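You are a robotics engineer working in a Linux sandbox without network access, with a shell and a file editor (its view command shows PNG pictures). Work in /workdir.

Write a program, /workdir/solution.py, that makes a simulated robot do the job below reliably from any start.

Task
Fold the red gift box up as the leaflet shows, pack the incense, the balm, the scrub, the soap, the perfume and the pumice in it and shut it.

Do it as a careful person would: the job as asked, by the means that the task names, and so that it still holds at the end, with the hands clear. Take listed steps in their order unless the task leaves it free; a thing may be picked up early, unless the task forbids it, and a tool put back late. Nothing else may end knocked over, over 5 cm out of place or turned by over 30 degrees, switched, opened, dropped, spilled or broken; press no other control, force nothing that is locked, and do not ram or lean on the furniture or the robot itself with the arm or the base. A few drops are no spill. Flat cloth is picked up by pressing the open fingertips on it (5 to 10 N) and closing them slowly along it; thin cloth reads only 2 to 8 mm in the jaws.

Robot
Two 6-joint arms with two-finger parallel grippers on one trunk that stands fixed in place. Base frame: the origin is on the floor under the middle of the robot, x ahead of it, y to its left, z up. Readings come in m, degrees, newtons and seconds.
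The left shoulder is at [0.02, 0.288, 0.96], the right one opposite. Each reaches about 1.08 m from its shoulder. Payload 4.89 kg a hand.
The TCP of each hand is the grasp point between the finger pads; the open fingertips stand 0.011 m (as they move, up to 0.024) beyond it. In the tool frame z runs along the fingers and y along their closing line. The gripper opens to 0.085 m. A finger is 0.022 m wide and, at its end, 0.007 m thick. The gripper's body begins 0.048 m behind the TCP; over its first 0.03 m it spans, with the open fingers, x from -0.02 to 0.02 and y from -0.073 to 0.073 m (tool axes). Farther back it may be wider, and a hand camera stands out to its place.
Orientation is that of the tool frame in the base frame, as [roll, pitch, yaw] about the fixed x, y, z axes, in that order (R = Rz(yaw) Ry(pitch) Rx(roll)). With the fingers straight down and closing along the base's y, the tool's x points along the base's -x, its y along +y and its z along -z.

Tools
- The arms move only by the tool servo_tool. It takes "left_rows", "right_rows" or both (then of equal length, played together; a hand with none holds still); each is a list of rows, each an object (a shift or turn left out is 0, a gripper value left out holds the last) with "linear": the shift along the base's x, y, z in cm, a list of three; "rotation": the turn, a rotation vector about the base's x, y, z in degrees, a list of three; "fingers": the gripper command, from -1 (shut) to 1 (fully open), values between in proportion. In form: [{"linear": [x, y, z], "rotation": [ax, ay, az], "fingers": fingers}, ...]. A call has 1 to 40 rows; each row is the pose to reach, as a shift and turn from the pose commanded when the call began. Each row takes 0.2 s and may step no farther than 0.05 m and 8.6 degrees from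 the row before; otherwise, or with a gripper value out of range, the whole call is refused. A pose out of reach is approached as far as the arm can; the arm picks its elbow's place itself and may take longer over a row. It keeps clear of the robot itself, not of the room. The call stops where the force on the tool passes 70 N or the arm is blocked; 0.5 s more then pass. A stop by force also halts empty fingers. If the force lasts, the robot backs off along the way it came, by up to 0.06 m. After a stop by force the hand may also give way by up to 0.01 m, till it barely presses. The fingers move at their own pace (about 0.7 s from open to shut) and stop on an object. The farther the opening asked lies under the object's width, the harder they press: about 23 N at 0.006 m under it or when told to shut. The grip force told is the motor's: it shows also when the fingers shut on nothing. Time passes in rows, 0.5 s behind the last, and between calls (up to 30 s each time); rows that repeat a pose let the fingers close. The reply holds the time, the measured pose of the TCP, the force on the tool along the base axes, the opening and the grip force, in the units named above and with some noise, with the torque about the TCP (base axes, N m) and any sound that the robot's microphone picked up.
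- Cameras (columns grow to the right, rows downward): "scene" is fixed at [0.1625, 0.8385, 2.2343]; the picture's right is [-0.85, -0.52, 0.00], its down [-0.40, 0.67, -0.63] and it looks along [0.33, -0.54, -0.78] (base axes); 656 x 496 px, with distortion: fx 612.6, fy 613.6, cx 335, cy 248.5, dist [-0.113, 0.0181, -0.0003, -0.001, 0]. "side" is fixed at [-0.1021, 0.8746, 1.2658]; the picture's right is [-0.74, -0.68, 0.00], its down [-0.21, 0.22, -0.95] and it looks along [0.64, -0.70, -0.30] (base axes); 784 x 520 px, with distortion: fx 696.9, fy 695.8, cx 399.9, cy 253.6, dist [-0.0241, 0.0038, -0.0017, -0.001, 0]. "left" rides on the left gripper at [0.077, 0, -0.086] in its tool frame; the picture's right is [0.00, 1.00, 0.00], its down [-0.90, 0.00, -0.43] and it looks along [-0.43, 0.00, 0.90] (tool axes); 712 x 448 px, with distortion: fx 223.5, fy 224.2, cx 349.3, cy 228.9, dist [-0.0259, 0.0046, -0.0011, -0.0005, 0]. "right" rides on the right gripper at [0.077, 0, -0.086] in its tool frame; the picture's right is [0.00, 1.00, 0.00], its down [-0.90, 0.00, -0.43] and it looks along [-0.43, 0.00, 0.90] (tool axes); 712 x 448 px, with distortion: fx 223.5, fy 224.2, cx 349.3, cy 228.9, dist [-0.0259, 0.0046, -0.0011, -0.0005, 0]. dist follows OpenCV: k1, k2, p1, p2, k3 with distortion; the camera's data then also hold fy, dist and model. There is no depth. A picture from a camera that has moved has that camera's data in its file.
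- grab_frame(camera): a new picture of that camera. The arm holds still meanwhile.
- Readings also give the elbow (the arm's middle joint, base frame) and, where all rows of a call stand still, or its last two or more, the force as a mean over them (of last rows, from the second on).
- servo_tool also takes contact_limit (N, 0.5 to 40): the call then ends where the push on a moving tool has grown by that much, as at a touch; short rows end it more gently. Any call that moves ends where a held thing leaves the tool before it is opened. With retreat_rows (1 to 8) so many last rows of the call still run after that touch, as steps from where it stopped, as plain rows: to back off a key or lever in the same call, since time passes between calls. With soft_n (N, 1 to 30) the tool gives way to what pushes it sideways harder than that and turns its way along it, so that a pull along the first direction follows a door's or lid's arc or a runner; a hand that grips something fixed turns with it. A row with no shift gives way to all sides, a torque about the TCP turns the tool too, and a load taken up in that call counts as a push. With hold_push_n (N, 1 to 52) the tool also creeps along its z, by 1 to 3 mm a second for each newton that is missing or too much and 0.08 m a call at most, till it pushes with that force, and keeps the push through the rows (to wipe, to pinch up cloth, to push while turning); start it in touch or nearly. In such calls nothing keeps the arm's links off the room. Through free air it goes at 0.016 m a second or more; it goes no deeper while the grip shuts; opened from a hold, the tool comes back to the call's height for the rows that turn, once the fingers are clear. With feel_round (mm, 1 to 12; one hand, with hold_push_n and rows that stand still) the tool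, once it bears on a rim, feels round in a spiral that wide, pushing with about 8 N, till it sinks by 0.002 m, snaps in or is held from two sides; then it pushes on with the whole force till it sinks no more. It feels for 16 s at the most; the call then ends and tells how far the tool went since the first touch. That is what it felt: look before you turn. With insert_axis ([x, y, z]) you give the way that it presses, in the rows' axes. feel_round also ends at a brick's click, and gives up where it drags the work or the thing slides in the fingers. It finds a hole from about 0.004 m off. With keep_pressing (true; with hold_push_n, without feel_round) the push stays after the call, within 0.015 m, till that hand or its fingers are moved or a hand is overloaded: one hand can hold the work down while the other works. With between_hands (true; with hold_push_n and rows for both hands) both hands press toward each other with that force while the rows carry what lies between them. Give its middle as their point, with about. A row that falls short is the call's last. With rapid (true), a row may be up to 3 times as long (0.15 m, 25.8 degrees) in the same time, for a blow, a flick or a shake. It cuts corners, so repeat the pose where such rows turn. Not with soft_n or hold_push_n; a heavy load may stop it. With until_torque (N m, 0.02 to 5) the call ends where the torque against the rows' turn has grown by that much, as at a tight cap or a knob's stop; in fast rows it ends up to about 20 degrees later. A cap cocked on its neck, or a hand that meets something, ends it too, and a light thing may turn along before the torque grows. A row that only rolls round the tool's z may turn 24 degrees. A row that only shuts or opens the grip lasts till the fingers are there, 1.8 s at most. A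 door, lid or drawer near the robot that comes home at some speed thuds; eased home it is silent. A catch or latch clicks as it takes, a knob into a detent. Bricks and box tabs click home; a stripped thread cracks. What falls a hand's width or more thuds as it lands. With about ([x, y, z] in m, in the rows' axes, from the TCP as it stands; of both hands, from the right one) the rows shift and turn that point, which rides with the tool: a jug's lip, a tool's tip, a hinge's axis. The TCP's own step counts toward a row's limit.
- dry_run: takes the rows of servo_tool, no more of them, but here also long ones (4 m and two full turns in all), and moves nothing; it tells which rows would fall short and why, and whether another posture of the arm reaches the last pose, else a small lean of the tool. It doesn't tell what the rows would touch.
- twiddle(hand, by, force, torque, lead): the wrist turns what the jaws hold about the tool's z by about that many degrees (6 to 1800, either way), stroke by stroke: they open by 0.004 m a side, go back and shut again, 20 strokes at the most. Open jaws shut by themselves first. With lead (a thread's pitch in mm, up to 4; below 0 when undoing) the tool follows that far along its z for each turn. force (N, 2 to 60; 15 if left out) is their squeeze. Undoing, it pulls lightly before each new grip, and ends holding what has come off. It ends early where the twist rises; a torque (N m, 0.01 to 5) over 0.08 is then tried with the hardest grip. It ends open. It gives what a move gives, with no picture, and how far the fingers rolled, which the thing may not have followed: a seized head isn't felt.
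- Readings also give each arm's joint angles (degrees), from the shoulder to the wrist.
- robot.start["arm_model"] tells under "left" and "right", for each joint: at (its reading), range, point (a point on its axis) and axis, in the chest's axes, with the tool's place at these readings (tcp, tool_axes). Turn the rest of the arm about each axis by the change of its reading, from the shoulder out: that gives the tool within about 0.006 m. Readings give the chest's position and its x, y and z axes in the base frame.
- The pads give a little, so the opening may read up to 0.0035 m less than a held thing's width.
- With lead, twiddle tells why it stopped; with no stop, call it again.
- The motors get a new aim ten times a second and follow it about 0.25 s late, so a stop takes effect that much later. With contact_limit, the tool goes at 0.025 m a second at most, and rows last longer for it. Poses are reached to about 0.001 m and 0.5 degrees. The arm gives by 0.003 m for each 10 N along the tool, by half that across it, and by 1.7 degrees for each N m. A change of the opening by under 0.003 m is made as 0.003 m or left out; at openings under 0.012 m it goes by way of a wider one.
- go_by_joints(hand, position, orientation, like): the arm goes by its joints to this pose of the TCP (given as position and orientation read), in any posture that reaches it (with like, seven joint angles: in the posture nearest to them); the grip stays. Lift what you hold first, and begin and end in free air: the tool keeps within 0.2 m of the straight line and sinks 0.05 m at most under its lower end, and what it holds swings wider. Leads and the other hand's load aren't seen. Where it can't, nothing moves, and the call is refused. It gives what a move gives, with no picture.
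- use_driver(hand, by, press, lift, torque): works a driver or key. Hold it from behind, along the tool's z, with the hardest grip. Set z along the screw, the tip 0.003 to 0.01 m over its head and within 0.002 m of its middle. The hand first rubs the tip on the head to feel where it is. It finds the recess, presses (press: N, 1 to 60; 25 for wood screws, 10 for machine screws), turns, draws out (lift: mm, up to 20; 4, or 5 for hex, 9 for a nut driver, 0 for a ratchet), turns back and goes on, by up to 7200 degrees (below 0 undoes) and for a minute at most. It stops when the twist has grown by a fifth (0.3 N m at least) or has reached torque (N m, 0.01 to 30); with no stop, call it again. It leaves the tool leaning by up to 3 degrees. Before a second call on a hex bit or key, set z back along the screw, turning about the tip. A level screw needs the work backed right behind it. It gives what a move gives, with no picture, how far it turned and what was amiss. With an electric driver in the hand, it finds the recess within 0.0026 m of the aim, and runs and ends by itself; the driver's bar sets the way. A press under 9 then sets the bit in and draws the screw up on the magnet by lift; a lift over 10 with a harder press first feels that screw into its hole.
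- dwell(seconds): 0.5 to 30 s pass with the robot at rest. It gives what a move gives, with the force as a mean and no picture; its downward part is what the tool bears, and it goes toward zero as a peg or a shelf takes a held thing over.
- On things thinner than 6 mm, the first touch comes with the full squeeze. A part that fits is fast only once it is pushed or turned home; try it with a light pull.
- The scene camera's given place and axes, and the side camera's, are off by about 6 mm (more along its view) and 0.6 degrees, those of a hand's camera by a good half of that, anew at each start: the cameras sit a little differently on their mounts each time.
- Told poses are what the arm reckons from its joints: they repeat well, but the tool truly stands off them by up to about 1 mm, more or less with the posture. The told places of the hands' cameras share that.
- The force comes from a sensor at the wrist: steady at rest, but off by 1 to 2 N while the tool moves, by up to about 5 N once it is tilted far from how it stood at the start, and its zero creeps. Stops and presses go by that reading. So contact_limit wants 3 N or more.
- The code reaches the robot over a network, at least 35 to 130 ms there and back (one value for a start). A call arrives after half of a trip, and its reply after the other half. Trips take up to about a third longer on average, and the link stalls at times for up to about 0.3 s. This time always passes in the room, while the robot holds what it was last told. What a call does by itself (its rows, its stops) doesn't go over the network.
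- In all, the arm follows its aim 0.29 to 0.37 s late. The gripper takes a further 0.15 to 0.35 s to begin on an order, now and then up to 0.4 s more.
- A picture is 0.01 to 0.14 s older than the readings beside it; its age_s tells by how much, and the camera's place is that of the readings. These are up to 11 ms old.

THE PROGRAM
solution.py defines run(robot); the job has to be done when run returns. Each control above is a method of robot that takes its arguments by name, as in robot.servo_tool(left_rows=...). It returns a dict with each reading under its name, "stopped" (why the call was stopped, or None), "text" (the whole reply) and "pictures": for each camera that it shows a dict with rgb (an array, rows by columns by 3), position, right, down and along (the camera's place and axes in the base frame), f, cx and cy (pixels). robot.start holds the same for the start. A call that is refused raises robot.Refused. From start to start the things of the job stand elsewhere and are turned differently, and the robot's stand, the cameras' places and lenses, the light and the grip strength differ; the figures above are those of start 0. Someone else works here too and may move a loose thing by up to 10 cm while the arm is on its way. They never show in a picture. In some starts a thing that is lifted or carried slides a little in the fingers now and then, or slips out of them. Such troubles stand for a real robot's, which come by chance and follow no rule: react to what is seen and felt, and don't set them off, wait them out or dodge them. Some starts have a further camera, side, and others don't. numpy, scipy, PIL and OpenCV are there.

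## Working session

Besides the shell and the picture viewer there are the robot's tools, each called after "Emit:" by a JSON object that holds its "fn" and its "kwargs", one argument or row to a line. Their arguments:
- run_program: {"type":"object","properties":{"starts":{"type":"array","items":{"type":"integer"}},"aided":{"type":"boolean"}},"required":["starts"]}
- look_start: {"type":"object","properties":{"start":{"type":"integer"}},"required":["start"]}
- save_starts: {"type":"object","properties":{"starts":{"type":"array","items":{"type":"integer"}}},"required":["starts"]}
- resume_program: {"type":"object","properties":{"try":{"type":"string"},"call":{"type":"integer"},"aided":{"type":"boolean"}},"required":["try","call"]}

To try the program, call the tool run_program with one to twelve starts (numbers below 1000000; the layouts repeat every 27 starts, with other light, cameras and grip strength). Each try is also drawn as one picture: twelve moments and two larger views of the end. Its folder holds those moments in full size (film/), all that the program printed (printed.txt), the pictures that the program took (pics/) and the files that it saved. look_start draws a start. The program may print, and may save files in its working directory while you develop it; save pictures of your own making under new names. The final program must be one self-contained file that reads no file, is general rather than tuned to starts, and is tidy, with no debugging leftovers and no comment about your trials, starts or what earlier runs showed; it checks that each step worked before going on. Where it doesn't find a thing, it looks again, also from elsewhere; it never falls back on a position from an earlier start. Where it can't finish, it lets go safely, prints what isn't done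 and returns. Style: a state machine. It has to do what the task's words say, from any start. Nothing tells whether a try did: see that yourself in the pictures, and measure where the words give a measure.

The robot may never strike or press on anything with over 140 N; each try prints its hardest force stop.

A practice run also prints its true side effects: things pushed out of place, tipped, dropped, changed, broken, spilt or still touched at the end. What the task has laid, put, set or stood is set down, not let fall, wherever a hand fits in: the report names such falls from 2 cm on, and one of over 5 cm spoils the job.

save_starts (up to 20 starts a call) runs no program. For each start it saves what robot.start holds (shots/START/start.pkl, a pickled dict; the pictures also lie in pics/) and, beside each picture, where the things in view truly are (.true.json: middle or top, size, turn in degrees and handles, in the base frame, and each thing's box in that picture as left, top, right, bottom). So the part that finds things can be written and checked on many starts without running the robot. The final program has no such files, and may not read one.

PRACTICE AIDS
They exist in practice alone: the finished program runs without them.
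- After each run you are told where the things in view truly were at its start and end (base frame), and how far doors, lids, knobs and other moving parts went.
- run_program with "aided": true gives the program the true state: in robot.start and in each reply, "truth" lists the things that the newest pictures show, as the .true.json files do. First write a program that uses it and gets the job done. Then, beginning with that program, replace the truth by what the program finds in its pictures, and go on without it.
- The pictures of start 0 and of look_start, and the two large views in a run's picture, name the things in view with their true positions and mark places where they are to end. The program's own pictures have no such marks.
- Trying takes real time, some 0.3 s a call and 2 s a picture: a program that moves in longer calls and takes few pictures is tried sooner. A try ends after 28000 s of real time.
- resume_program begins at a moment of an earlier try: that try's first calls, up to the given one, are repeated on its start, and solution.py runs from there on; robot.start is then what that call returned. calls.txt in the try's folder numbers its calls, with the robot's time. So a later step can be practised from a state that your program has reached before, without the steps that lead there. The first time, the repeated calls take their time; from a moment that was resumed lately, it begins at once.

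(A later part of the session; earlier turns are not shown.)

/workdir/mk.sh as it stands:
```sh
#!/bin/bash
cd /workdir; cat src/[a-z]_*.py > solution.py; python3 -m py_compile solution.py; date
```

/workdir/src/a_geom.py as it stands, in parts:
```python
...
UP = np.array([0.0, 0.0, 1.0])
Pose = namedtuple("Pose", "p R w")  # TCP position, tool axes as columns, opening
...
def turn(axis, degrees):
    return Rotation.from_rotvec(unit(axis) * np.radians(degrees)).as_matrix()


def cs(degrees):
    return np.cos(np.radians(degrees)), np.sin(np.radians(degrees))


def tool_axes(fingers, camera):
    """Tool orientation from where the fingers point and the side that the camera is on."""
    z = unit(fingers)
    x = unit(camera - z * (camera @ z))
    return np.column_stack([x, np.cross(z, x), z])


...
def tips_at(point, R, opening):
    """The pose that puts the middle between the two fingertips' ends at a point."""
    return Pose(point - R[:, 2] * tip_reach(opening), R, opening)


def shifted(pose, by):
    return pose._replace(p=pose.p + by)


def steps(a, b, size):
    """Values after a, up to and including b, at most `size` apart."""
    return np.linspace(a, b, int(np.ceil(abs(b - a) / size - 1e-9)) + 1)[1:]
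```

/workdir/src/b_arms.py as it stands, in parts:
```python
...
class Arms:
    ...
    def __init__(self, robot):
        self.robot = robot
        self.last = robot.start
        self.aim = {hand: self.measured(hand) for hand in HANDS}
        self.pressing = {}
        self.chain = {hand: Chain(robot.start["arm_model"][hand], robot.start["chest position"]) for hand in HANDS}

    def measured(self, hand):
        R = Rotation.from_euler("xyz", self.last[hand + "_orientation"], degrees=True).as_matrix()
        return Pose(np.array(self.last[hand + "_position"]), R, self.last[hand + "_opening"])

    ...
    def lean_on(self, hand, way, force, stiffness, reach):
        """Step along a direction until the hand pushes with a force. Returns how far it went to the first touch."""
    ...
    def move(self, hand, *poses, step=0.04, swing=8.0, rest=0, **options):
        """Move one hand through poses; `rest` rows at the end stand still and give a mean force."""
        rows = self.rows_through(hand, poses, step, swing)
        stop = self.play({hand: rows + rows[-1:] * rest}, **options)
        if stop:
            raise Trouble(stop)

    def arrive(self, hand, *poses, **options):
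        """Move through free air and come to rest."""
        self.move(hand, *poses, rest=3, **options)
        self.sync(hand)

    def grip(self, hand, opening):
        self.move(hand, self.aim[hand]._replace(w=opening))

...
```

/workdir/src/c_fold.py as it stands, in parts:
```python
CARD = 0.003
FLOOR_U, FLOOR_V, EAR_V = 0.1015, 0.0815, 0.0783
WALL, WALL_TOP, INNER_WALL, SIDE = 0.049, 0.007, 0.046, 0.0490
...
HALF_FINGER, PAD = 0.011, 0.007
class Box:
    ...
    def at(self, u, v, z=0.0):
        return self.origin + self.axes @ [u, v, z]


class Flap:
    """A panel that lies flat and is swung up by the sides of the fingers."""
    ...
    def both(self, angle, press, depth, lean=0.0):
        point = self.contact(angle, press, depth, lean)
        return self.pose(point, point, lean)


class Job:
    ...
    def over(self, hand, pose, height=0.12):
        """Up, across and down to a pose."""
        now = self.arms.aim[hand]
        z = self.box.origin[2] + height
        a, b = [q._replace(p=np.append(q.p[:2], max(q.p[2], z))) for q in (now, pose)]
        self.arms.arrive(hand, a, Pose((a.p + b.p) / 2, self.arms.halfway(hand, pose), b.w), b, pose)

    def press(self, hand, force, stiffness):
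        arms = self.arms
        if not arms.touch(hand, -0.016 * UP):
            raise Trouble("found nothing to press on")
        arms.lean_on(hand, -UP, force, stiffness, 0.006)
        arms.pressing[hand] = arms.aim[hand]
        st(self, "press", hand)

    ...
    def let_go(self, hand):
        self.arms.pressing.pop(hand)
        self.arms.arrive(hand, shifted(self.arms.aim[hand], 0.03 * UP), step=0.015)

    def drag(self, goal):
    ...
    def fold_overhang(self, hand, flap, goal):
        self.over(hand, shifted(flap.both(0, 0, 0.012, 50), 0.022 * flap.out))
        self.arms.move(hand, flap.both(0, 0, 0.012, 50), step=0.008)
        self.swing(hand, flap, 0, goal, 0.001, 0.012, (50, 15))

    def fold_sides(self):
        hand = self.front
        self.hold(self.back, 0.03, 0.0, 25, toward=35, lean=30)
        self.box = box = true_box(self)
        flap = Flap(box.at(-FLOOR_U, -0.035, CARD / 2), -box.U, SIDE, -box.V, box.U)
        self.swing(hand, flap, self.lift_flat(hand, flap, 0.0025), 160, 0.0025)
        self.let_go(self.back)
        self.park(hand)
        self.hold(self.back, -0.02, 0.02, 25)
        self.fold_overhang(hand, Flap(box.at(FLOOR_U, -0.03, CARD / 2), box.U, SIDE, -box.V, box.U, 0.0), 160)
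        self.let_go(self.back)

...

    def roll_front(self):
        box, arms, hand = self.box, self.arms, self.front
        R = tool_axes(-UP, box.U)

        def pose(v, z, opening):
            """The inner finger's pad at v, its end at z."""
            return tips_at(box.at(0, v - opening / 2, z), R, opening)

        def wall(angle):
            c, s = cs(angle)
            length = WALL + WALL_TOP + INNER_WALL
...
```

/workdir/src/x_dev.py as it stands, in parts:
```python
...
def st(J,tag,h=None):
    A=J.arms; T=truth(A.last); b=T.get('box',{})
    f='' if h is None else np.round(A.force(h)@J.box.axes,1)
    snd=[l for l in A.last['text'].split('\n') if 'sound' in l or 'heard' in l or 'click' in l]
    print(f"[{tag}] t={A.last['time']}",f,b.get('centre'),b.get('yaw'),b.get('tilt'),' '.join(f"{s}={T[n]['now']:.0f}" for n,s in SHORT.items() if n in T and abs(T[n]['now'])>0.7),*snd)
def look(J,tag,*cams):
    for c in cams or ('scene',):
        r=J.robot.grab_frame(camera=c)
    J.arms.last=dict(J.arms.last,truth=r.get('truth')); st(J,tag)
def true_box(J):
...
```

```bash
cd /workdir && head -52 runs/015_start3/printed.txt | cut -c1-140; grep -n -E " (101|268|277)\.[0-9] s" runs/015_start3/calls.txt
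```

```text
[press] t=8.2 [ 1.6 -1.1  7.9] [0.755, 0.047, 0.741] -175.0 0 
[press] t=17.1 [ 1.9 -0.1  8.1] [0.755, 0.047, 0.741] -175.0 0 
[before] t=17.1 [ 1.  -0.9  7.4] [0.755, 0.047, 0.741] -175.0 0 
[dragged] t=19.5 [-1.4 -0.4  6.7] [0.71, 0.042, 0.742] -177.0 0 
[dragged] t=20.9  [0.71, 0.042, 0.742] -177.0 0 
[0.7097 0.0417 0.74  ] [ 0.0497 -0.9988  0.    ]
[press] t=28.0 [ 2.2 -1.7  8.7] [0.71, 0.042, 0.742] -177.0 0 
[press] t=36.0 [ 2.2 -0.1  8.3] [0.71, 0.042, 0.742] -177.0 0 
[before] t=36.0 [ 1.7 -1.4  8.1] [0.71, 0.042, 0.742] -177.0 0 
[dragged] t=37.2 [-2.7 -1.2  5.5] [0.697, 0.041, 0.742] -179.0 0 
[dragged] t=38.6  [0.696, 0.041, 0.742] -178.0 0 
[0.6964 0.0406 0.74  ] [ 0.0262 -0.9997  0.    ]
[press] t=50.1 [ 3.2  0.6 24. ] [0.696, 0.041, 0.741] -178.0 0 
[table] t=62.3 [-0.4 -0.9  1.4] [0.697, 0.041, 0.741] -179.0 0 
[edge -0.0004 -0.0005] t=66.7 [-7.8 -0.4  0.9] [0.697, 0.041, 0.741] -179.0 0 
[A] t=68.8 [-6.9 -0.   1.2] [0.697, 0.041, 0.741] -178.0 0 ls=7
[lifted] t=72.2 [-12.4   0.4  -0.9] [0.697, 0.041, 0.741] -178.0 0 ls=26
[swung] t=77.9 [-9.7 -1.4 16.9] [0.696, 0.041, 0.741] -178.0 0 ls=148 lfe=-32 lbe=-32
[left] t=83.2 [-0.  -0.5 -0.6] [0.696, 0.041, 0.741] -178.0 0 ls=76 lfe=-14
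[press] t=98.2 [ 5.4  1.2 26.2] [0.697, 0.041, 0.741] -178.0 0 ls=76 lfe=-14 lbe=-14
[swung] t=110.4 [14.8 -2.7 18. ] [0.698, 0.041, 0.741] -178.0 0 rs=151 ls=76 rfe=-40 rbe=-40 lbe=-14
[left] t=113.2 [ 0.1 -0.3 -0.4] [0.698, 0.041, 0.741] -178.0 0 rs=77 ls=76 rfe=-20 lfe=-14 rbe=-20 lbe=-14
[sides] t=114.8  [0.697, 0.041, 0.741] -178.0 0 rs=77 ls=76 rfe=-20 lfe=-14 rbe=-20 lbe=-14
[press] t=125.8 [ 4.9 -0.9 18.4] [0.697, 0.041, 0.741] -178.0 0 rs=77 ls=76 rfe=-20 lfe=-14
[ears] t=125.8  [0.697, 0.041, 0.741] -178.0 0 rs=77 ls=76 rfe=-20 lfe=-14
[ear 45] t=137.0 [-1.3  0.8 -0.3] [0.697, 0.041, 0.742] -178.0 0 ls=86 lfe=-14 lbe=46
[ear 90] t=140.1 [-0.4  1.   0.7] [0.697, 0.041, 0.741] -178.0 0 ls=85 rfe=-20 lfe=-14 lbe=92
[ear 135] t=142.3 [0.1 0.7 1. ] [0.697, 0.041, 0.741] -178.0 0 ls=77 rfe=-20 lfe=-14 lbe=134
[ear 180] t=144.4 [ 0.8 -0.3  0.1] [0.697, 0.041, 0.742] -178.0 0 ls=72 rfe=-20 lfe=-14 lbe=168
[ear left] t=149.3 [ 0.2 -0.2 -0.1] [0.697, 0.041, 0.742] -178.0 0 ls=72 rfe=-20 lfe=-14 lbe=88
[ear 45] t=157.7 [0.6 0.9 0.2] [0.697, 0.041, 0.742] -178.0 0 rs=85 rfe=-20 rbe=45
[ear 90] t=159.9 [0.1 1.5 0.1] [0.697, 0.041, 0.742] -178.0 0 rs=85 rfe=-20 lfe=-14 rbe=93
[ear 135] t=162.2 [-0.2  1.   0.7] [0.697, 0.041, 0.741] -178.0 0 rs=80 rfe=-20 lfe=-14 rbe=137
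[ear 180] t=164.2 [-0.9  0.1  0.3] [0.697, 0.041, 0.741] -178.0 0 rs=73 rfe=-20 lfe=-14 rbe=169
[ear left] t=169.1 [ 0.1 -0.2 -0.4] [0.697, 0.041, 0.741] -178.0 0 rs=73 rfe=-20 lfe=-14 rbe=88
[press] t=182.7 [ 3.1 -0.1 18.8] [0.697, 0.041, 0.741] -178.0 0 rs=73 ls=72 rbe=88 lbe=88
[ears] t=182.7  [0.697, 0.041, 0.741] -178.0 0 rs=73 ls=72 rbe=88 lbe=88
[ear 45] t=193.3 [-1.4 -1.  -1.1] [0.697, 0.041, 0.742] -178.0 0 lfe=45 rbe=88 lbe=88
[ear 90] t=195.5 [-0.5 -1.5 -1.4] [0.697, 0.041, 0.742] -178.0 0 ls=85 lfe=93 rbe=88 lbe=88
[ear 135] t=197.9 [ 0.2 -1.3 -0.2] [0.697, 0.041, 0.741] -178.0 0 ls=80 lfe=137 rbe=88 lbe=88
[ear 180] t=199.9 [ 0.6 -0.6 -1. ] [0.698, 0.041, 0.741] -178.0 0 ls=70 lfe=167 rbe=88 lbe=88
[ear left] t=204.8 [ 0.2 -0.4 -1.1] [0.698, 0.041, 0.741] -178.0 0 lfe=88 rbe=88 lbe=88
[ear 45] t=213.1 [ 0.9 -1.5 -0.8] [0.698, 0.041, 0.741] -178.0 0 rfe=44 rbe=88 lbe=88
[ear 90] t=215.4 [ 0.4 -1.3 -0.6] [0.698, 0.041, 0.742] -178.0 0 rs=85 rfe=92 rbe=88 lbe=88
[ear 135] t=217.6 [-0.5 -1.4  0.5] [0.698, 0.041, 0.741] -178.0 0 rs=80 rfe=136 rbe=88 lbe=88
[ear 180] t=219.6 [-1.2 -0.5 -0.5] [0.698, 0.041, 0.741] -178.0 0 rs=74 rfe=168 rbe=88 lbe=88
[ear left] t=224.5 [-0.2 -0.4 -0.6] [0.698, 0.041, 0.741] -178.0 0 rfe=88 rbe=88 lbe=88
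[press] t=236.2 [ 4.6  0.9 22.1] [0.698, 0.041, 0.741] -178.0 0 rs=74 ls=70 rfe=88 lfe=88 rbe=88 lbe=88
[front] t=236.2  [0.698, 0.041, 0.741] -178.0 0 rs=74 ls=70 rfe=88 lfe=88 rbe=88 lbe=88
[table] t=248.1 [-0.5 -1.5  1. ] [0.698, 0.041, 0.741] -178.0 0 rs=74 ls=70 rbe=88 lbe=88
[edge -0.0005 -0.0003] t=252.4 [ 0.2 -8.8  1.2] [0.698, 0.041, 0.741] -178.0 0 rs=74 ls=70 rbe=88 lbe=88
[A] t=254.4 [ 1.  -7.7  1.5] [0.698, 0.041, 0.741] -178.0 0 rs=74 ls=70 rbe=88 lbe=88 fw=2 wt=1 iw=1
119:119 268.4 s servo_tool
120:120 268.4 s grab_frame
122:122 277.5 s servo_tool
```

```bash
cd /workdir
python3 - <<'E'
import pickle
AM=pickle.load(open('/workdir/shots/3/start.pkl','rb'))['arm_model']
s=open('src/x_dev.py').read()
s+='AM=%r\n'%AM
s+='''def dev_job(robot):
    robot.start.setdefault('arm_model',AM)
    r=robot.grab_frame(camera='scene'); robot.start['truth']=r.get('truth')
    J=Job(robot); st(J,'start'); return J
'''
open('src/x_dev.py','w').write(s)
s=open('src/c_fold.py').read()
s=s.replace("0.0025), 160, 0.0025)","0.0025), 150, 0.0025)").replace("box.U, 0.0), 160)","box.U, 0.0), 150)").replace("(50, 15))","(50, 25))")
s=s.replace("self.arms.pressing.pop(hand)","self.arms.pressing.pop(hand, None)")
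s=s.replace('''    def roll_front(self):
        box, arms, hand = self.box, self.arms, self.front
''','''    def hold_side(self, hand):
        """Grip the far side upright, with the inner fingertip pressing on the floor."""
        box, arms = self.box, self.arms
        c, s = cs(25)
        R = turn(box.V, 2 * np.sign(np.cross(box.V, UP) @ box.U)) @ tool_axes(-UP * c - box.V * s, box.V)
        pose = lambda u, opening: tips_at(box.at(u, 0.02, CARD + 0.008 + HALF_FINGER * s), R, opening)
        self.over(hand, pose(-FLOOR_U - 0.008, 0.045))
        arms.move(hand, pose(-FLOOR_U + 0.0005, 0.012), rest=3)
        arms.grip(hand, 0.0)
        st(self, "side held %.4f" % arms.measured(hand).w, hand)

    def roll_front(self):
        box, arms, hand = self.box, self.arms, self.front
''')
s=s.replace("box.at(0, v - opening / 2, z)","box.at(0.01, v - opening / 2, z)")
s=s.replace('''        arms.move(hand, pose(-FLOOR_U + 0.0005, 0.012), rest=3)
        arms.grip(hand, 0.0)
''','''        arms.move(hand, pose(-FLOOR_U + 0.0005, 0.014), rest=3)
        self.press(hand, 18, 2500)
        arms.grip(hand, 0.0)
        arms.pressing[hand] = arms.aim[hand]
''')
open('src/c_fold.py','w').write(s)
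E
cat > src/z_run.py <<'E'


def run(robot):
    J=dev_job(robot)
    J.let_go(J.back)
    J.hold_side(J.back)
    look(J,'held'); J.box=true_box(J)
    J.roll_front()
E
./mk.sh
```

```text
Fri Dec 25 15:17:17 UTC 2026
```

Emit:
{"fn": "resume_program", "kwargs": {
  "try": "015_start3",
  "call": 119,
  "aided": true
}}

```text
start 3: the program crashed; ended at 281 s after 7 calls; force stops 0; side effects: gift set is still touched; gift set left side is still touched; picture: runs/016_start3/film.png
truly, at the start (base frame, m): red gift box middle [0.755, 0.047, 0.741], turned -175.0 degrees; incense middle [1.02, 0.349, 0.751], turned 4.0 degrees; red gift box inside top [0.755, 0.045, 0.743], turned -175.0 degrees; balm middle [0.828, 0.366, 0.751], turned 72.0 degrees; scrub middle [0.908, 0.261, 0.751], turned 23.0 degrees; soap middle [0.93, -0.348, 0.75], turned -129.0 degrees; perfume middle [0.732, -0.415, 0.751], turned -44.0 degrees; pumice middle [0.83, -0.407, 0.749], turned -4.0 degrees; red gift box right lid wing middle [0.658, -0.173, 0.741], turned to 0.0 degrees (shut 90.0, open 0.0); red gift box lid flap middle [0.782, -0.256, 0.741], turned to 0.0 degrees (shut 90.0, open 0.0); red gift box right back ear middle [0.639, -0.069, 0.741], turned to 0.0 degrees (shut 90.0, open 0.0); red gift box lid middle [0.773, -0.159, 0.741], turned to 0.0 degrees (shut 90.0, open 0.0); red gift box right front ear middle [0.62, 0.143, 0.741], turned to -0.0 degrees (shut 90.0, open 0.0); red gift box inner wall middle [0.741, 0.208, 0.741], turned to -0.0 degrees (shut 90.0, open 0.0); red gift box back wall middle [0.764, -0.059, 0.741], turned to -0.0 degrees (shut 90.0, open 0.0); red gift box wall top middle [0.743, 0.181, 0.741], turned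 to -0.0 degrees (shut 90.0, open 0.0)
truly, at the end (base frame, m): red gift box middle [0.692, 0.04, 0.741], turned -178.0 degrees; incense middle [1.02, 0.349, 0.751], turned 4.0 degrees; red gift box inside top [0.692, 0.038, 0.743], turned -178.0 degrees; balm middle [0.828, 0.366, 0.751], turned 72.0 degrees; scrub middle [0.908, 0.261, 0.751], turned 23.0 degrees; soap middle [0.93, -0.348, 0.75], turned -129.0 degrees; perfume middle [0.732, -0.415, 0.751], turned -44.0 degrees; pumice middle [0.83, -0.407, 0.749], turned -4.0 degrees; red gift box left side middle [0.799, 0.044, 0.765], turned to 76.4 degrees (shut 90.0, open 0.0); red gift box left back ear middle [0.775, -0.036, 0.772], turned to 87.5 degrees (shut 90.0, open 0.0); red gift box inner wall middle [0.687, 0.179, 0.797], turned to 1.3 degrees (shut 90.0, open 0.0); red gift box wall top middle [0.687, 0.16, 0.778], turned to 1.3 degrees (shut 90.0, open 0.0); red gift box front wall middle [0.688, 0.14, 0.758], turned to 43.1 degrees (shut 90.0, open 0.0); red gift box left front ear middle [0.768, 0.122, 0.772], turned to 87.5 degrees (shut 90.0, open 0.0); red gift box back wall middle [0.696, -0.066, 0.741], turned to 0.1 degrees (shut 90.0, open 0.0); red gift box right front ear middle [0.609, 0.116, 0.773], turned to 87.8 degrees (shut 90.0, open 0.0)
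truly, parts that move: red gift box right lid wing turns from 90 (shut) to 0 (open) degrees: 0 at the start, 0 to 0.1 on the way, 0.1 at the end; red gift box lid flap turns from 90 (shut) to 0 (open) degrees: 0 at the start, 0 to 0.1 on the way, 0.1 at the end; red gift box right back ear turns from 90 (shut) to 0 (open) degrees: 0 at the start, -40.2 to 168.6 on the way, 88 at the end; red gift box lid turns from 90 (shut) to 0 (open) degrees: 0 at the start, 0 to 0.1 on the way, -0 at the end; red gift box right front ear turns from 90 (shut) to 0 (open) degrees: -0 at the start, -40.3 to 168.1 on the way, 87.8 at the end; red gift box inner wall turns from 90 (shut) to 0 (open) degrees: -0 at the start, -0 to 6.7 on the way, 1.3 at the end; red gift box back wall turns from 90 (shut) to 0 (open) degrees: -0 at the start, -0.5 to 0.4 on the way, 0.1 at the end; red gift box wall top turns from 90 (shut) to 0 (open) degrees: -0 at the start, -0 to 7.5 on the way, 1.3 at the end
[start] t=268.4  [0.699, 0.041, 0.741] -178.0 0 rs=74 ls=70 rbe=88 lbe=88 fw=44 wt=1 iw=1
Traceback (most recent call last):
  File "solution.py", line 496, in run
    J.hold_side(J.back)
    ~~~~~~~~~~~^^^^^^^^
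  File "solution.py", line 414, in hold_side
    self.press(hand, 18, 2500)
    ~~~~~~~~~~^^^^^^^^^^^^^^^^
  File "solution.py", line 278, in press
    arms.lean_on(hand, -UP, force, stiffness, 0.006)
    ~~~~~~~~~~~~^^^^^^^^^^^^^^^^^^^^^^^^^^^^^^^^^^^^
  File "solution.py", line 181, in lean_on
    raise Trouble("the %s hand felt nothing to push on" % hand)
<run_path>.Trouble: the right hand felt nothing to push on
```

```bash
cd /workdir && python3 - <<'E'
s=open('src/c_fold.py').read()
a=s.index('        self.over(hand, pose(-FLOOR_U - 0.008'); b=s.index('        arms.pressing[hand] = arms.aim[hand]\n        st(self, "side held')
s=s[:a]+'''        self.over(hand, pose(-FLOOR_U - 0.002, 0.055))
        arms.arrive(hand, pose(-FLOOR_U + 0.0005, 0.0))
        st(self, "side gripped %.4f" % arms.measured(hand).w, hand)
        arms.lean_on(hand, -UP, 16, 2500, 0.006)
'''+s[b:]
open('src/c_fold.py','w').write(s)
E
./mk.sh
```

```text
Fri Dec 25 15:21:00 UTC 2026
```

Emit:
{"fn": "resume_program", "kwargs": {
  "try": "015_start3",
  "call": 119,
  "aided": true
}}

```text
start 3: the program ran to its end; ended at 325 s after 28 calls; force stops 0; side effects: gift set left side is still touched; picture: runs/017_start3/film.png
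truly, at the start (base frame, m): red gift box middle [0.755, 0.047, 0.741], turned -175.0 degrees; incense middle [1.02, 0.349, 0.751], turned 4.0 degrees; red gift box inside top [0.755, 0.045, 0.743], turned -175.0 degrees; balm middle [0.828, 0.366, 0.751], turned 72.0 degrees; scrub middle [0.908, 0.261, 0.751], turned 23.0 degrees; soap middle [0.93, -0.348, 0.75], turned -129.0 degrees; perfume middle [0.732, -0.415, 0.751], turned -44.0 degrees; pumice middle [0.83, -0.407, 0.749], turned -4.0 degrees; red gift box right lid wing middle [0.658, -0.173, 0.741], turned to 0.0 degrees (shut 90.0, open 0.0); red gift box lid flap middle [0.782, -0.256, 0.741], turned to 0.0 degrees (shut 90.0, open 0.0); red gift box right back ear middle [0.639, -0.069, 0.741], turned to 0.0 degrees (shut 90.0, open 0.0); red gift box lid middle [0.773, -0.159, 0.741], turned to 0.0 degrees (shut 90.0, open 0.0); red gift box right front ear middle [0.62, 0.143, 0.741], turned to -0.0 degrees (shut 90.0, open 0.0); red gift box inner wall middle [0.741, 0.208, 0.741], turned to -0.0 degrees (shut 90.0, open 0.0); red gift box back wall middle [0.764, -0.059, 0.741], turned to -0.0 degrees (shut 90.0, open 0.0); red gift box wall top middle [0.743, 0.181, 0.741], turned to -0.0 degrees (shut 90.0, open 0.0)
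truly, at the end (base frame, m): red gift box middle [0.699, 0.04, 0.741], turned -178.0 degrees; incense middle [1.02, 0.349, 0.751], turned 4.0 degrees; red gift box inside top [0.699, 0.038, 0.743], turned -178.0 degrees; balm middle [0.828, 0.366, 0.751], turned 72.0 degrees; scrub middle [0.908, 0.261, 0.751], turned 23.0 degrees; soap middle [0.93, -0.348, 0.75], turned -129.0 degrees; perfume middle [0.732, -0.415, 0.751], turned -44.0 degrees; pumice middle [0.83, -0.407, 0.749], turned -4.0 degrees; red gift box left side middle [0.799, 0.044, 0.766], turned to 91.9 degrees (shut 90.0, open 0.0); red gift box left back ear middle [0.775, -0.037, 0.765], turned to 87.5 degrees (shut 90.0, open 0.0); red gift box inner wall middle [0.695, 0.146, 0.811], turned to 1.5 degrees (shut 90.0, open 0.0); red gift box wall top middle [0.695, 0.151, 0.784], turned to 46.6 degrees (shut 90.0, open 0.0); red gift box front wall middle [0.695, 0.137, 0.761], turned to 52.1 degrees (shut 90.0, open 0.0); red gift box right front ear middle [0.618, 0.117, 0.772], turned to 87.9 degrees (shut 90.0, open 0.0); red gift box left front ear middle [0.767, 0.122, 0.765], turned to 88.6 degrees (shut 90.0, open 0.0); red gift box back wall middle [0.702, -0.066, 0.742], turned to 0.1 degrees (shut 90.0, open 0.0)
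truly, parts that move: red gift box right lid wing turns from 90 (shut) to 0 (open) degrees: 0 at the start, 0 to 0 on the way, 0 at the end; red gift box lid flap turns from 90 (shut) to 0 (open) degrees: 0 at the start, 0 to 0 on the way, 0 at the end; red gift box right back ear turns from 90 (shut) to 0 (open) degrees: 0 at the start, 0 to 88 on the way, 88 at the end; red gift box lid turns from 90 (shut) to 0 (open) degrees: 0 at the start, 0 to 0 on the way, 0 at the end; red gift box right front ear turns from 90 (shut) to 0 (open) degrees: -0 at the start, -0 to 104.7 on the way, 87.9 at the end; red gift box inner wall turns from 90 (shut) to 0 (open) degrees: -0 at the start, -0 to 13.1 on the way, 1.5 at the end; red gift box back wall turns from 90 (shut) to 0 (open) degrees: -0 at the start, -0 to 0.2 on the way, 0.1 at the end; red gift box wall top turns from 90 (shut) to 0 (open) degrees: -0 at the start, -0 to 81.1 on the way, 46.6 at the end
9, 0.041, 0.741] -178.0 0 rs=74 ls=70 rbe=88 lbe=88 fw=44 wt=1 iw=1
[side gripped 0.0028] t=276.8 [-1.7 -0.7  0.2] [0.698, 0.041, 0.742] -178.0 0 ls=92 rfe=88 lfe=88 lbe=88 fw=43 wt=1 iw=1
[side held 0.0028] t=279.8 [ 2.1 -0.1 14.5] [0.698, 0.041, 0.741] -178.0 0 ls=92 rfe=88 lfe=88 lbe=88 fw=43 wt=1 iw=1
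[held] t=279.8  [0.698, 0.041, 0.741] -178.0 0 ls=92 rfe=88 lfe=88 lbe=88 fw=43 wt=1 iw=1
[wall] t=289.0 [ 0.  -1.4 -1. ] [0.699, 0.041, 0.742] -178.0 0 ls=92 rfe=89 lfe=90 lbe=88 fw=88 wt=4 iw=3
[roll 15 0.0600] t=290.8 [-0.8 -2.6  0.8] [0.699, 0.041, 0.741] -178.0 0 ls=92 rfe=92 lfe=90 lbe=88 fw=90 wt=8 iw=6
[roll 30 0.0604] t=292.6 [-0.1 -3.1  3.3] [0.699, 0.041, 0.741] -178.0 0 ls=92 rfe=93 lfe=90 lbe=88 fw=91 wt=13 iw=11
[roll 45 0.0612] t=294.5 [ 0.1 -2.5  3.9] [0.699, 0.041, 0.741] -178.0 0 ls=92 rfe=94 lfe=90 lbe=88 fw=91 wt=19 iw=13
[roll 60 0.0616] t=296.3 [ 0.2 -4.5  0.3] [0.699, 0.04, 0.741] -178.0 0 ls=92 rfe=97 lfe=103 lbe=88 fw=91 wt=24 iw=13
[roll 75 0.0632] t=298.7 [-0.4 -2.   3.1] [0.699, 0.04, 0.741] -178.0 0 ls=92 rfe=98 lfe=104 lbe=88 fw=91 wt=30 iw=12
[roll 90 0.0516] t=301.1 [-0.  -2.3  4. ] [0.699, 0.04, 0.741] -178.0 0 ls=92 rfe=100 lfe=103 lbe=88 fw=91 wt=34 iw=12
[roll 105 0.0452] t=303.6 [ 0.4 -3.2  4.9] [0.699, 0.04, 0.741] -178.0 0 rs=76 ls=92 rfe=103 lfe=103 lbe=88 fw=91 wt=46 iw=12
[roll 120 0.0432] t=305.5 [ 0.6 -3.8  7.8] [0.699, 0.04, 0.741] -178.0 0 rs=77 ls=92 rfe=105 lfe=103 lbe=88 fw=91 wt=51 iw=11
[rolled] t=305.5  [0.699, 0.04, 0.741] -178.0 0 rs=77 ls=92 rfe=105 lfe=103 lbe=88 fw=91 wt=51 iw=11
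[roll 135 0.0428] t=307.4 [ 0.  -0.2 16.3] [0.699, 0.04, 0.741] -178.0 0 rs=78 ls=92 rfe=103 lfe=103 lbe=88 fw=89 wt=56 iw=12
[roll 150 0.0456] t=309.2 [-1.   0.1 14. ] [0.699, 0.04, 0.741] -178.0 0 rs=80 ls=92 rfe=100 lfe=103 lbe=88 fw=84 wt=66 iw=12
[roll 165 0.0472] t=311.0 [-1.8 -0.4 13.8] [0.699, 0.04, 0.741] -178.0 0 rs=82 ls=92 rfe=96 lfe=103 lbe=88 fw=79 wt=74 iw=12
[roll 180 0.0476] t=312.9 [-1.  -1.6 13.5] [0.699, 0.04, 0.741] -178.0 0 rs=84 ls=92 rfe=91 lfe=103 lbe=88 fw=73 wt=81 iw=12
[pinch 0.0476] t=314.5 [-0.6 -3.5 13.7] [0.699, 0.04, 0.741] -178.0 0 rs=84 ls=92 rfe=92 lfe=103 lbe=88 fw=74 wt=81 iw=11
[open] t=321.0 [-2.4 -0.1 -0.3] [0.699, 0.04, 0.741] -178.0 0 rs=84 ls=92 rfe=93 lfe=99 lbe=88 fw=76 wt=81 iw=9
[up] t=324.7 [-0.4 -0.5 -1. ] [0.699, 0.04, 0.741] -178.0 0 rs=78 ls=92 rfe=88 lfe=89 lbe=88 fw=52 wt=47 iw=2
[front] t=324.7  [0.699, 0.04, 0.741] -178.0 0 ls=92 rfe=88 lfe=89 lbe=88 fw=52 wt=47 iw=2
```

```bash
cd /workdir && ls runs/017_start3/pics runs/017_start3/film; cat dev/montage.py
```

```text
runs/017_start3/film:
00_265s.png
01_265s.png
02_268s.png
03_268s.png
04_280s.png
05_280s.png
06_296s.png
07_296s.png
08_313s.png
09_313s.png
10_325s.png
11_325s.png

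runs/017_start3/pics:
154_scene.json
154_scene.png
160_scene.json
160_scene.png
172_side.json
172_side.png
183_side.json
183_side.png
import sys, cv2, numpy as np
def montage(files, cols, out, scale=1.0, labels=None, crop=None):
    ims=[]
    for i,f in enumerate(files):
        im=cv2.imread(f) if isinstance(f,str) else f
        if crop: im=im[crop[1]:crop[3],crop[0]:crop[2]]
        if scale!=1: im=cv2.resize(im,None,fx=scale,fy=scale,interpolation=cv2.INTER_AREA if scale<1 else cv2.INTER_CUBIC)
        im=im.copy()
        if labels: cv2.putText(im,str(labels[i]),(4,16),cv2.FONT_HERSHEY_SIMPLEX,0.55,(0,255,255),2)
        ims.append(im)
    h=max(i.shape[0] for i in ims); w=max(i.shape[1] for i in ims)
    rows=(len(ims)+cols-1)//cols
    M=np.zeros((rows*h,cols*w,3),np.uint8)
    for i,im in enumerate(ims):
        M[(i//cols)*h:(i//cols)*h+im.shape[0],(i%cols)*w:(i%cols)*w+im.shape[1]]=im
    cv2.imwrite(out,M)
```

View /workdir/runs/017_start3/film.png

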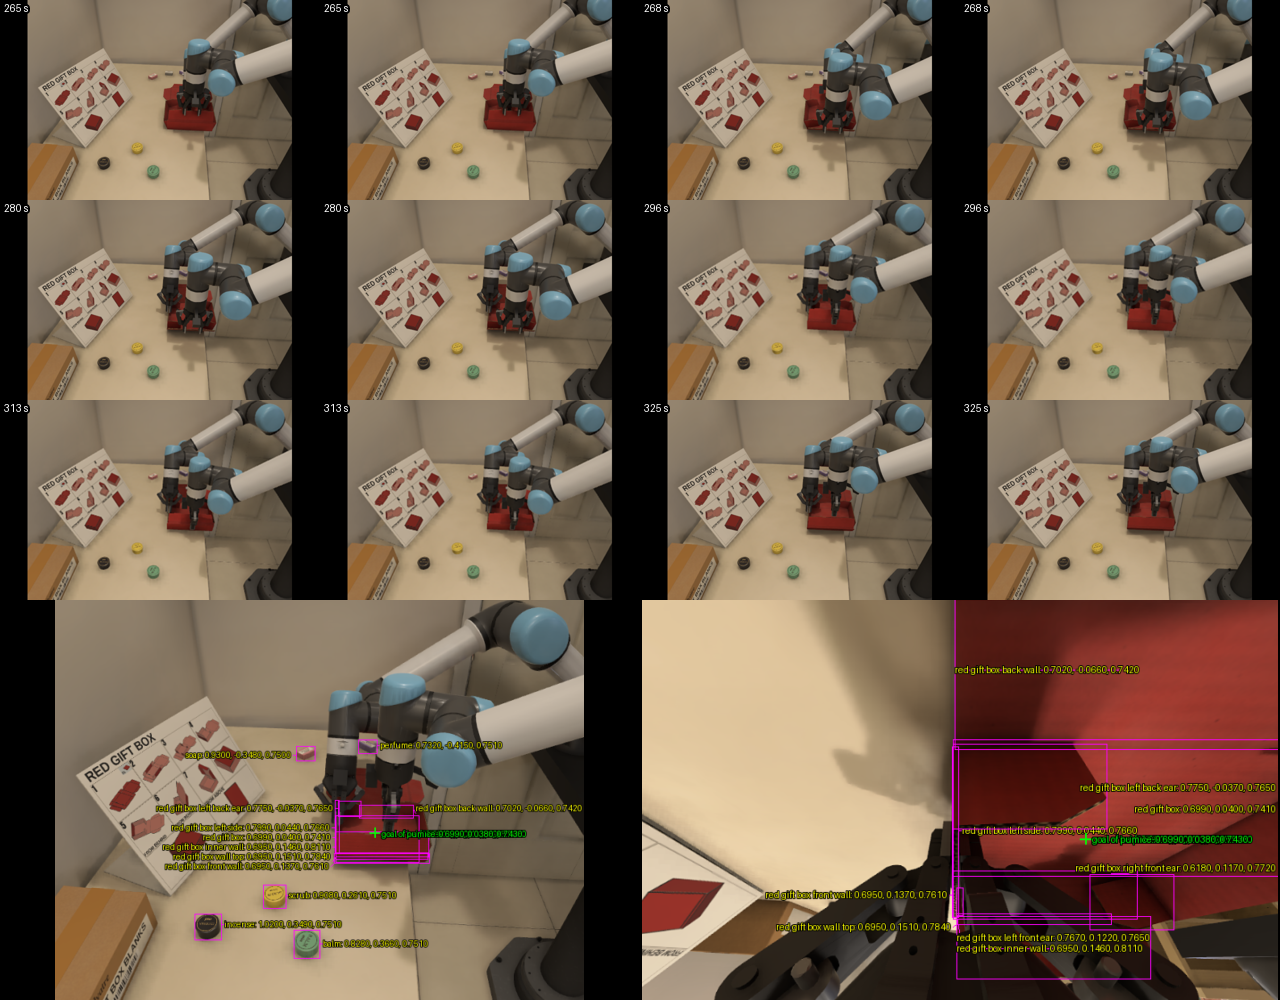

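```bash
cd /workdir
python3 - <<'E'
s=open('src/c_fold.py').read()
a=s.index('    def roll_front(self')
s=s[:a]+'''    def roll_front(self):
        box, arms, hand = self.box, self.arms, self.front
        opening = 0.042
        wall = Flap(box.at(-0.056, -FLOOR_V, CARD / 2), -box.V, WALL + WALL_TOP + INNER_WALL, box.U, -box.V, opening)
        top = Flap(wall.hinge + WALL * UP, -box.V, WALL_TOP + INNER_WALL, box.U, -box.V, opening)
        self.over(hand, wall.both(22, 0, 0.010), height=0.14)
        arms.move(hand, *[wall.both(angle, 0.001, 0.010) for angle in steps(22, 90, 4)], rest=2)
        st(self, "wall", hand)
        for a in (90, 118, 146):
            arms.move(hand, *[top.both(angle, 0.002, 0.010) for angle in steps(a, a + 28, 5)], rest=2)
            st(self, "roll %d" % (a + 28), hand)
        start = arms.aim[hand]
        pivot = start.p + box.U * (opening + PAD) / 2 + 0.007 * box.V
        sense = np.sign(np.cross(box.U, box.V)[2])
        turned = lambda R: Pose(pivot + R @ (start.p - pivot), R @ start.R, opening)
        arms.move(hand, *[turned(turn(UP, sense * angle)) for angle in steps(0, 90, 7.5)], rest=2)
        st(self, "turned", hand)
        print((arms.aim[hand].p - box.origin) @ box.axes)
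        u = (arms.aim[hand].p - box.origin) @ box.U
        pose = lambda outer, z, opening: tips_at(box.at(u, outer + opening / 2, z), arms.aim[hand].R, opening)
        for z in (0.045, 0.035, 0.022, 0.010):
            arms.move(hand, pose(-FLOOR_V - 0.006, z, opening), step=0.004, rest=2)
            st(self, "down %.3f" % z, hand)
        look(self, "down", hand)
        for w in (0.032, 0.022, 0.014, 0.010, 0.006):
            arms.move(hand, pose(-FLOOR_V - 0.002, 0.010, w), rest=4)
            st(self, "shut %.4f" % arms.measured(hand).w, hand)
        arms.grip(hand, 0.03)
        st(self, "open", hand)
        arms.arrive(hand, shifted(arms.aim[hand], 0.08 * UP))
        st(self, "up", hand)
        look(self, "front", "side", hand)
'''
open('src/c_fold.py','w').write(s)
E
./mk.sh
```

```text
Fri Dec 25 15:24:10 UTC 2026
```

Emit:
{"fn": "resume_program", "kwargs": {
  "try": "015_start3",
  "call": 119,
  "aided": true
}}

```text
start 3: the program ran to its end; ended at 318 s after 29 calls; force stops 0; side effects: gift set left side is still touched; picture: runs/018_start3/film.png
truly, at the start (base frame, m): red gift box middle [0.755, 0.047, 0.741], turned -175.0 degrees; incense middle [1.02, 0.349, 0.751], turned 4.0 degrees; red gift box inside top [0.755, 0.045, 0.743], turned -175.0 degrees; balm middle [0.828, 0.366, 0.751], turned 72.0 degrees; scrub middle [0.908, 0.261, 0.751], turned 23.0 degrees; soap middle [0.93, -0.348, 0.75], turned -129.0 degrees; perfume middle [0.732, -0.415, 0.751], turned -44.0 degrees; pumice middle [0.83, -0.407, 0.749], turned -4.0 degrees; red gift box right lid wing middle [0.658, -0.173, 0.741], turned to 0.0 degrees (shut 90.0, open 0.0); red gift box lid flap middle [0.782, -0.256, 0.741],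 turned to 0.0 degrees (shut 90.0, open 0.0); red gift box right back ear middle [0.639, -0.069, 0.741], turned to 0.0 degrees (shut 90.0, open 0.0); red gift box lid middle [0.773, -0.159, 0.741], turned to 0.0 degrees (shut 90.0, open 0.0); red gift box right front ear middle [0.62, 0.143, 0.741], turned to -0.0 degrees (shut 90.0, open 0.0); red gift box inner wall middle [0.741, 0.208, 0.741], turned to -0.0 degrees (shut 90.0, open 0.0); red gift box back wall middle [0.764, -0.059, 0.741], turned to -0.0 degrees (shut 90.0, open 0.0); red gift box wall top middle [0.743, 0.181, 0.741], turned to -0.0 degrees (shut 90.0, open 0.0)
truly, at the end (base frame, m): red gift box middle [0.7, 0.042, 0.741], turned -179.0 degrees; incense middle [1.02, 0.349, 0.751], turned 4.0 degrees; red gift box inside top [0.7, 0.04, 0.743], turned -179.0 degrees; balm middle [0.828, 0.366, 0.751], turned 72.0 degrees; scrub middle [0.908, 0.261, 0.751], turned 23.0 degrees; soap middle [0.93, -0.348, 0.75], turned -129.0 degrees; perfume middle [0.732, -0.415, 0.751], turned -44.0 degrees; red gift box left side middle [0.8, 0.044, 0.766], turned to 92.0 degrees (shut 90.0, open 0.0); red gift box left back ear middle [0.775, -0.036, 0.765], turned to 87.5 degrees (shut 90.0, open 0.0); red gift box inner wall middle [0.698, 0.131, 0.796], turned to 62.6 degrees (shut 90.0, open 0.0); red gift box wall top middle [0.697, 0.154, 0.784], turned to 42.3 degrees (shut 90.0, open 0.0); red gift box front wall middle [0.697, 0.139, 0.761], turned to 51.6 degrees (shut 90.0, open 0.0); red gift box left front ear middle [0.769, 0.122, 0.765], turned to 89.5 degrees (shut 90.0, open 0.0); red gift box back wall middle [0.702, -0.064, 0.742], turned to 0.1 degrees (shut 90.0, open 0.0); red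 gift box right front ear middle [0.62, 0.119, 0.772], turned to 87.8 degrees (shut 90.0, open 0.0); red gift box right side middle [0.593, 0.039, 0.766], turned to 77.8 degrees (shut 90.0, open 0.0)
truly, parts that move: red gift box right lid wing turns from 90 (shut) to 0 (open) degrees: 0 at the start, 0 to 0 on the way, 0 at the end; red gift box lid flap turns from 90 (shut) to 0 (open) degrees: 0 at the start, 0 to 0 on the way, 0 at the end; red gift box right back ear turns from 90 (shut) to 0 (open) degrees: 0 at the start, 0 to 88 on the way, 88 at the end; red gift box lid turns from 90 (shut) to 0 (open) degrees: 0 at the start, 0 to 0 on the way, 0 at the end; red gift box right front ear turns from 90 (shut) to 0 (open) degrees: -0 at the start, -0 to 110.8 on the way, 87.8 at the end; red gift box inner wall turns from 90 (shut) to 0 (open) degrees: -0 at the start, -0 to 110.5 on the way, 62.6 at the end; red gift box back wall turns from 90 (shut) to 0 (open) degrees: -0 at the start, -0 to 0.1 on the way, 0.1 at the end; red gift box wall top turns from 90 (shut) to 0 (open) degrees: -0 at the start, -0 to 74.5 on the way, 42.3 at the end
[start] t=268.4  [0.699, 0.041, 0.741] -178.0 0 rs=74 ls=70 rbe=88 lbe=88 fw=44 wt=1 iw=1
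[side gripped 0.0028] t=276.8 [-1.6 -0.8  0.3] [0.698, 0.041, 0.741] -178.0 0 ls=92 rfe=88 lfe=88 lbe=88 fw=43 wt=1 iw=1
[side held 0.0032] t=279.8 [ 2.1 -0.4 14.7] [0.699, 0.041, 0.741] -178.0 0 ls=92 rfe=88 lfe=88 lbe=88 fw=43 wt=1 iw=1
[held] t=279.8  [0.699, 0.041, 0.741] -178.0 0 ls=92 rfe=88 lfe=88 lbe=88 fw=43 wt=1 iw=1
[wall] t=287.0 [-0.5 -1.9 -0.5] [0.7, 0.041, 0.741] -178.0 0 ls=92 rfe=89 lfe=90 lbe=88 fw=88 wt=4 iw=3
[roll 118] t=289.2 [-0.3 -4.7  1.3] [0.7, 0.041, 0.741] -178.0 0 ls=92 rfe=94 lfe=90 lbe=88 fw=91 wt=16 iw=13
[roll 146] t=291.4 [-0.8 -3.3  2.9] [0.7, 0.041, 0.741] -178.0 0 ls=92 rfe=102 lfe=90 lbe=88 fw=91 wt=44 iw=13
[roll 174] t=293.7 [-0.3 -0.2  6.1] [0.7, 0.041, 0.741] -178.0 0 ls=92 rfe=111 lfe=90 lbe=88 fw=90 wt=67 iw=17
[turned] t=297.1 [-1.3 -1.3  2.8] [0.7, 0.041, 0.741] -178.0 0 ls=92 rfe=110 lfe=90 lbe=88 fw=90 wt=69 iw=17
[-0.0245 -0.0672  0.0769]
[down 0.045] t=298.8 [0.1 0.5 7.1] [0.7, 0.041, 0.741] -178.0 0 ls=92 rfe=109 lfe=90 lbe=88 fw=90 wt=72 iw=26
[down 0.035] t=300.4 [-1.4  0.9  5.9] [0.7, 0.041, 0.741] -178.0 0 ls=92 rfe=99 lfe=90 lbe=88 fw=89 wt=73 iw=43
[down 0.022] t=302.2 [-1.3  1.3  4.9] [0.7, 0.041, 0.741] -178.0 0 ls=92 rfe=91 lfe=90 lbe=88 fw=89 wt=74 iw=64
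[down 0.010] t=303.9 [-0.1  1.2  2. ] [0.7, 0.041, 0.741] -178.0 0 ls=92 rfe=89 lfe=90 lbe=88 fw=87 wt=74 iw=66
[down] t=303.9  [0.7, 0.041, 0.741] -178.0 0 ls=92 rfe=89 lfe=90 lbe=88 fw=87 wt=74 iw=66
[shut 0.0324] t=308.1 [ 1.5 -0.7  0.1] [0.7, 0.04, 0.741] -178.0 0 ls=92 rfe=89 lfe=90 lbe=88 fw=88 wt=71 iw=80
[shut 0.0220] t=309.7 [-0.6  1.  -0.5] [0.7, 0.041, 0.741] -178.0 0 ls=92 rfe=90 lfe=90 lbe=88 fw=89 wt=71 iw=92
[shut 0.0144] t=311.4 [-2.4  1.3 -1. ] [0.7, 0.041, 0.741] -178.0 0 ls=92 rfe=90 lfe=90 lbe=88 fw=89 wt=71 iw=102
[shut 0.0104] t=313.0 [-3.   3.7 -1. ] [0.7, 0.041, 0.741] -178.0 0 ls=92 rfe=90 lfe=90 lbe=88 fw=90 wt=69 iw=109
[shut 0.0092] t=314.6 [-3.2  4.9 -0.9] [0.7, 0.041, 0.741] -178.0 0 ls=92 rfe=90 lfe=90 lbe=88 fw=90 wt=70 iw=110
[open] t=316.7 [-0.5  0.6  0. ] [0.7, 0.041, 0.741] -178.0 0 ls=92 rfe=90 lfe=90 lbe=88 fw=89 wt=66 iw=97
[up] t=318.3 [ 0.  -0.1 -0.9] [0.7, 0.042, 0.741] -179.0 0 ls=92 rfe=88 lfe=90 lbe=88 fw=52 wt=42 iw=63
[front] t=318.3  [0.7, 0.042, 0.741] -179.0 0 rs=78 ls=92 rfe=88 lfe=90 lbe=88 fw=52 wt=42 iw=63
```

```bash
cd /workdir && python3 - <<'E'
s=open('src/c_fold.py').read()
a=s.index('        for z in (0.045, 0.035, 0.022, 0.010):'); b=s.index('        arms.grip(hand, 0.03)')
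s=s[:a]+'''        for outer, z, w in ((0.006, 0.047, 0.042), (0.004, 0.046, 0.034), (0.003, 0.045, 0.027), (0.003, 0.044, 0.021), (0.003, 0.038, 0.021), (0.003, 0.030, 0.021), (0.003, 0.02, 0.021), (0.003, 0.012, 0.021), (0.002, 0.012, 0.014), (0.001, 0.012, 0.008), (0.001, 0.006, 0.008)):
            arms.move(hand, pose(-FLOOR_V - outer, z, w), step=0.004, rest=4)
            st(self, "z %.3f w %.4f" % (z, arms.measured(hand).w), hand)
'''+s[b:]
open('src/c_fold.py','w').write(s)
E
./mk.sh
```

```text
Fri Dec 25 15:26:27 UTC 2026
```

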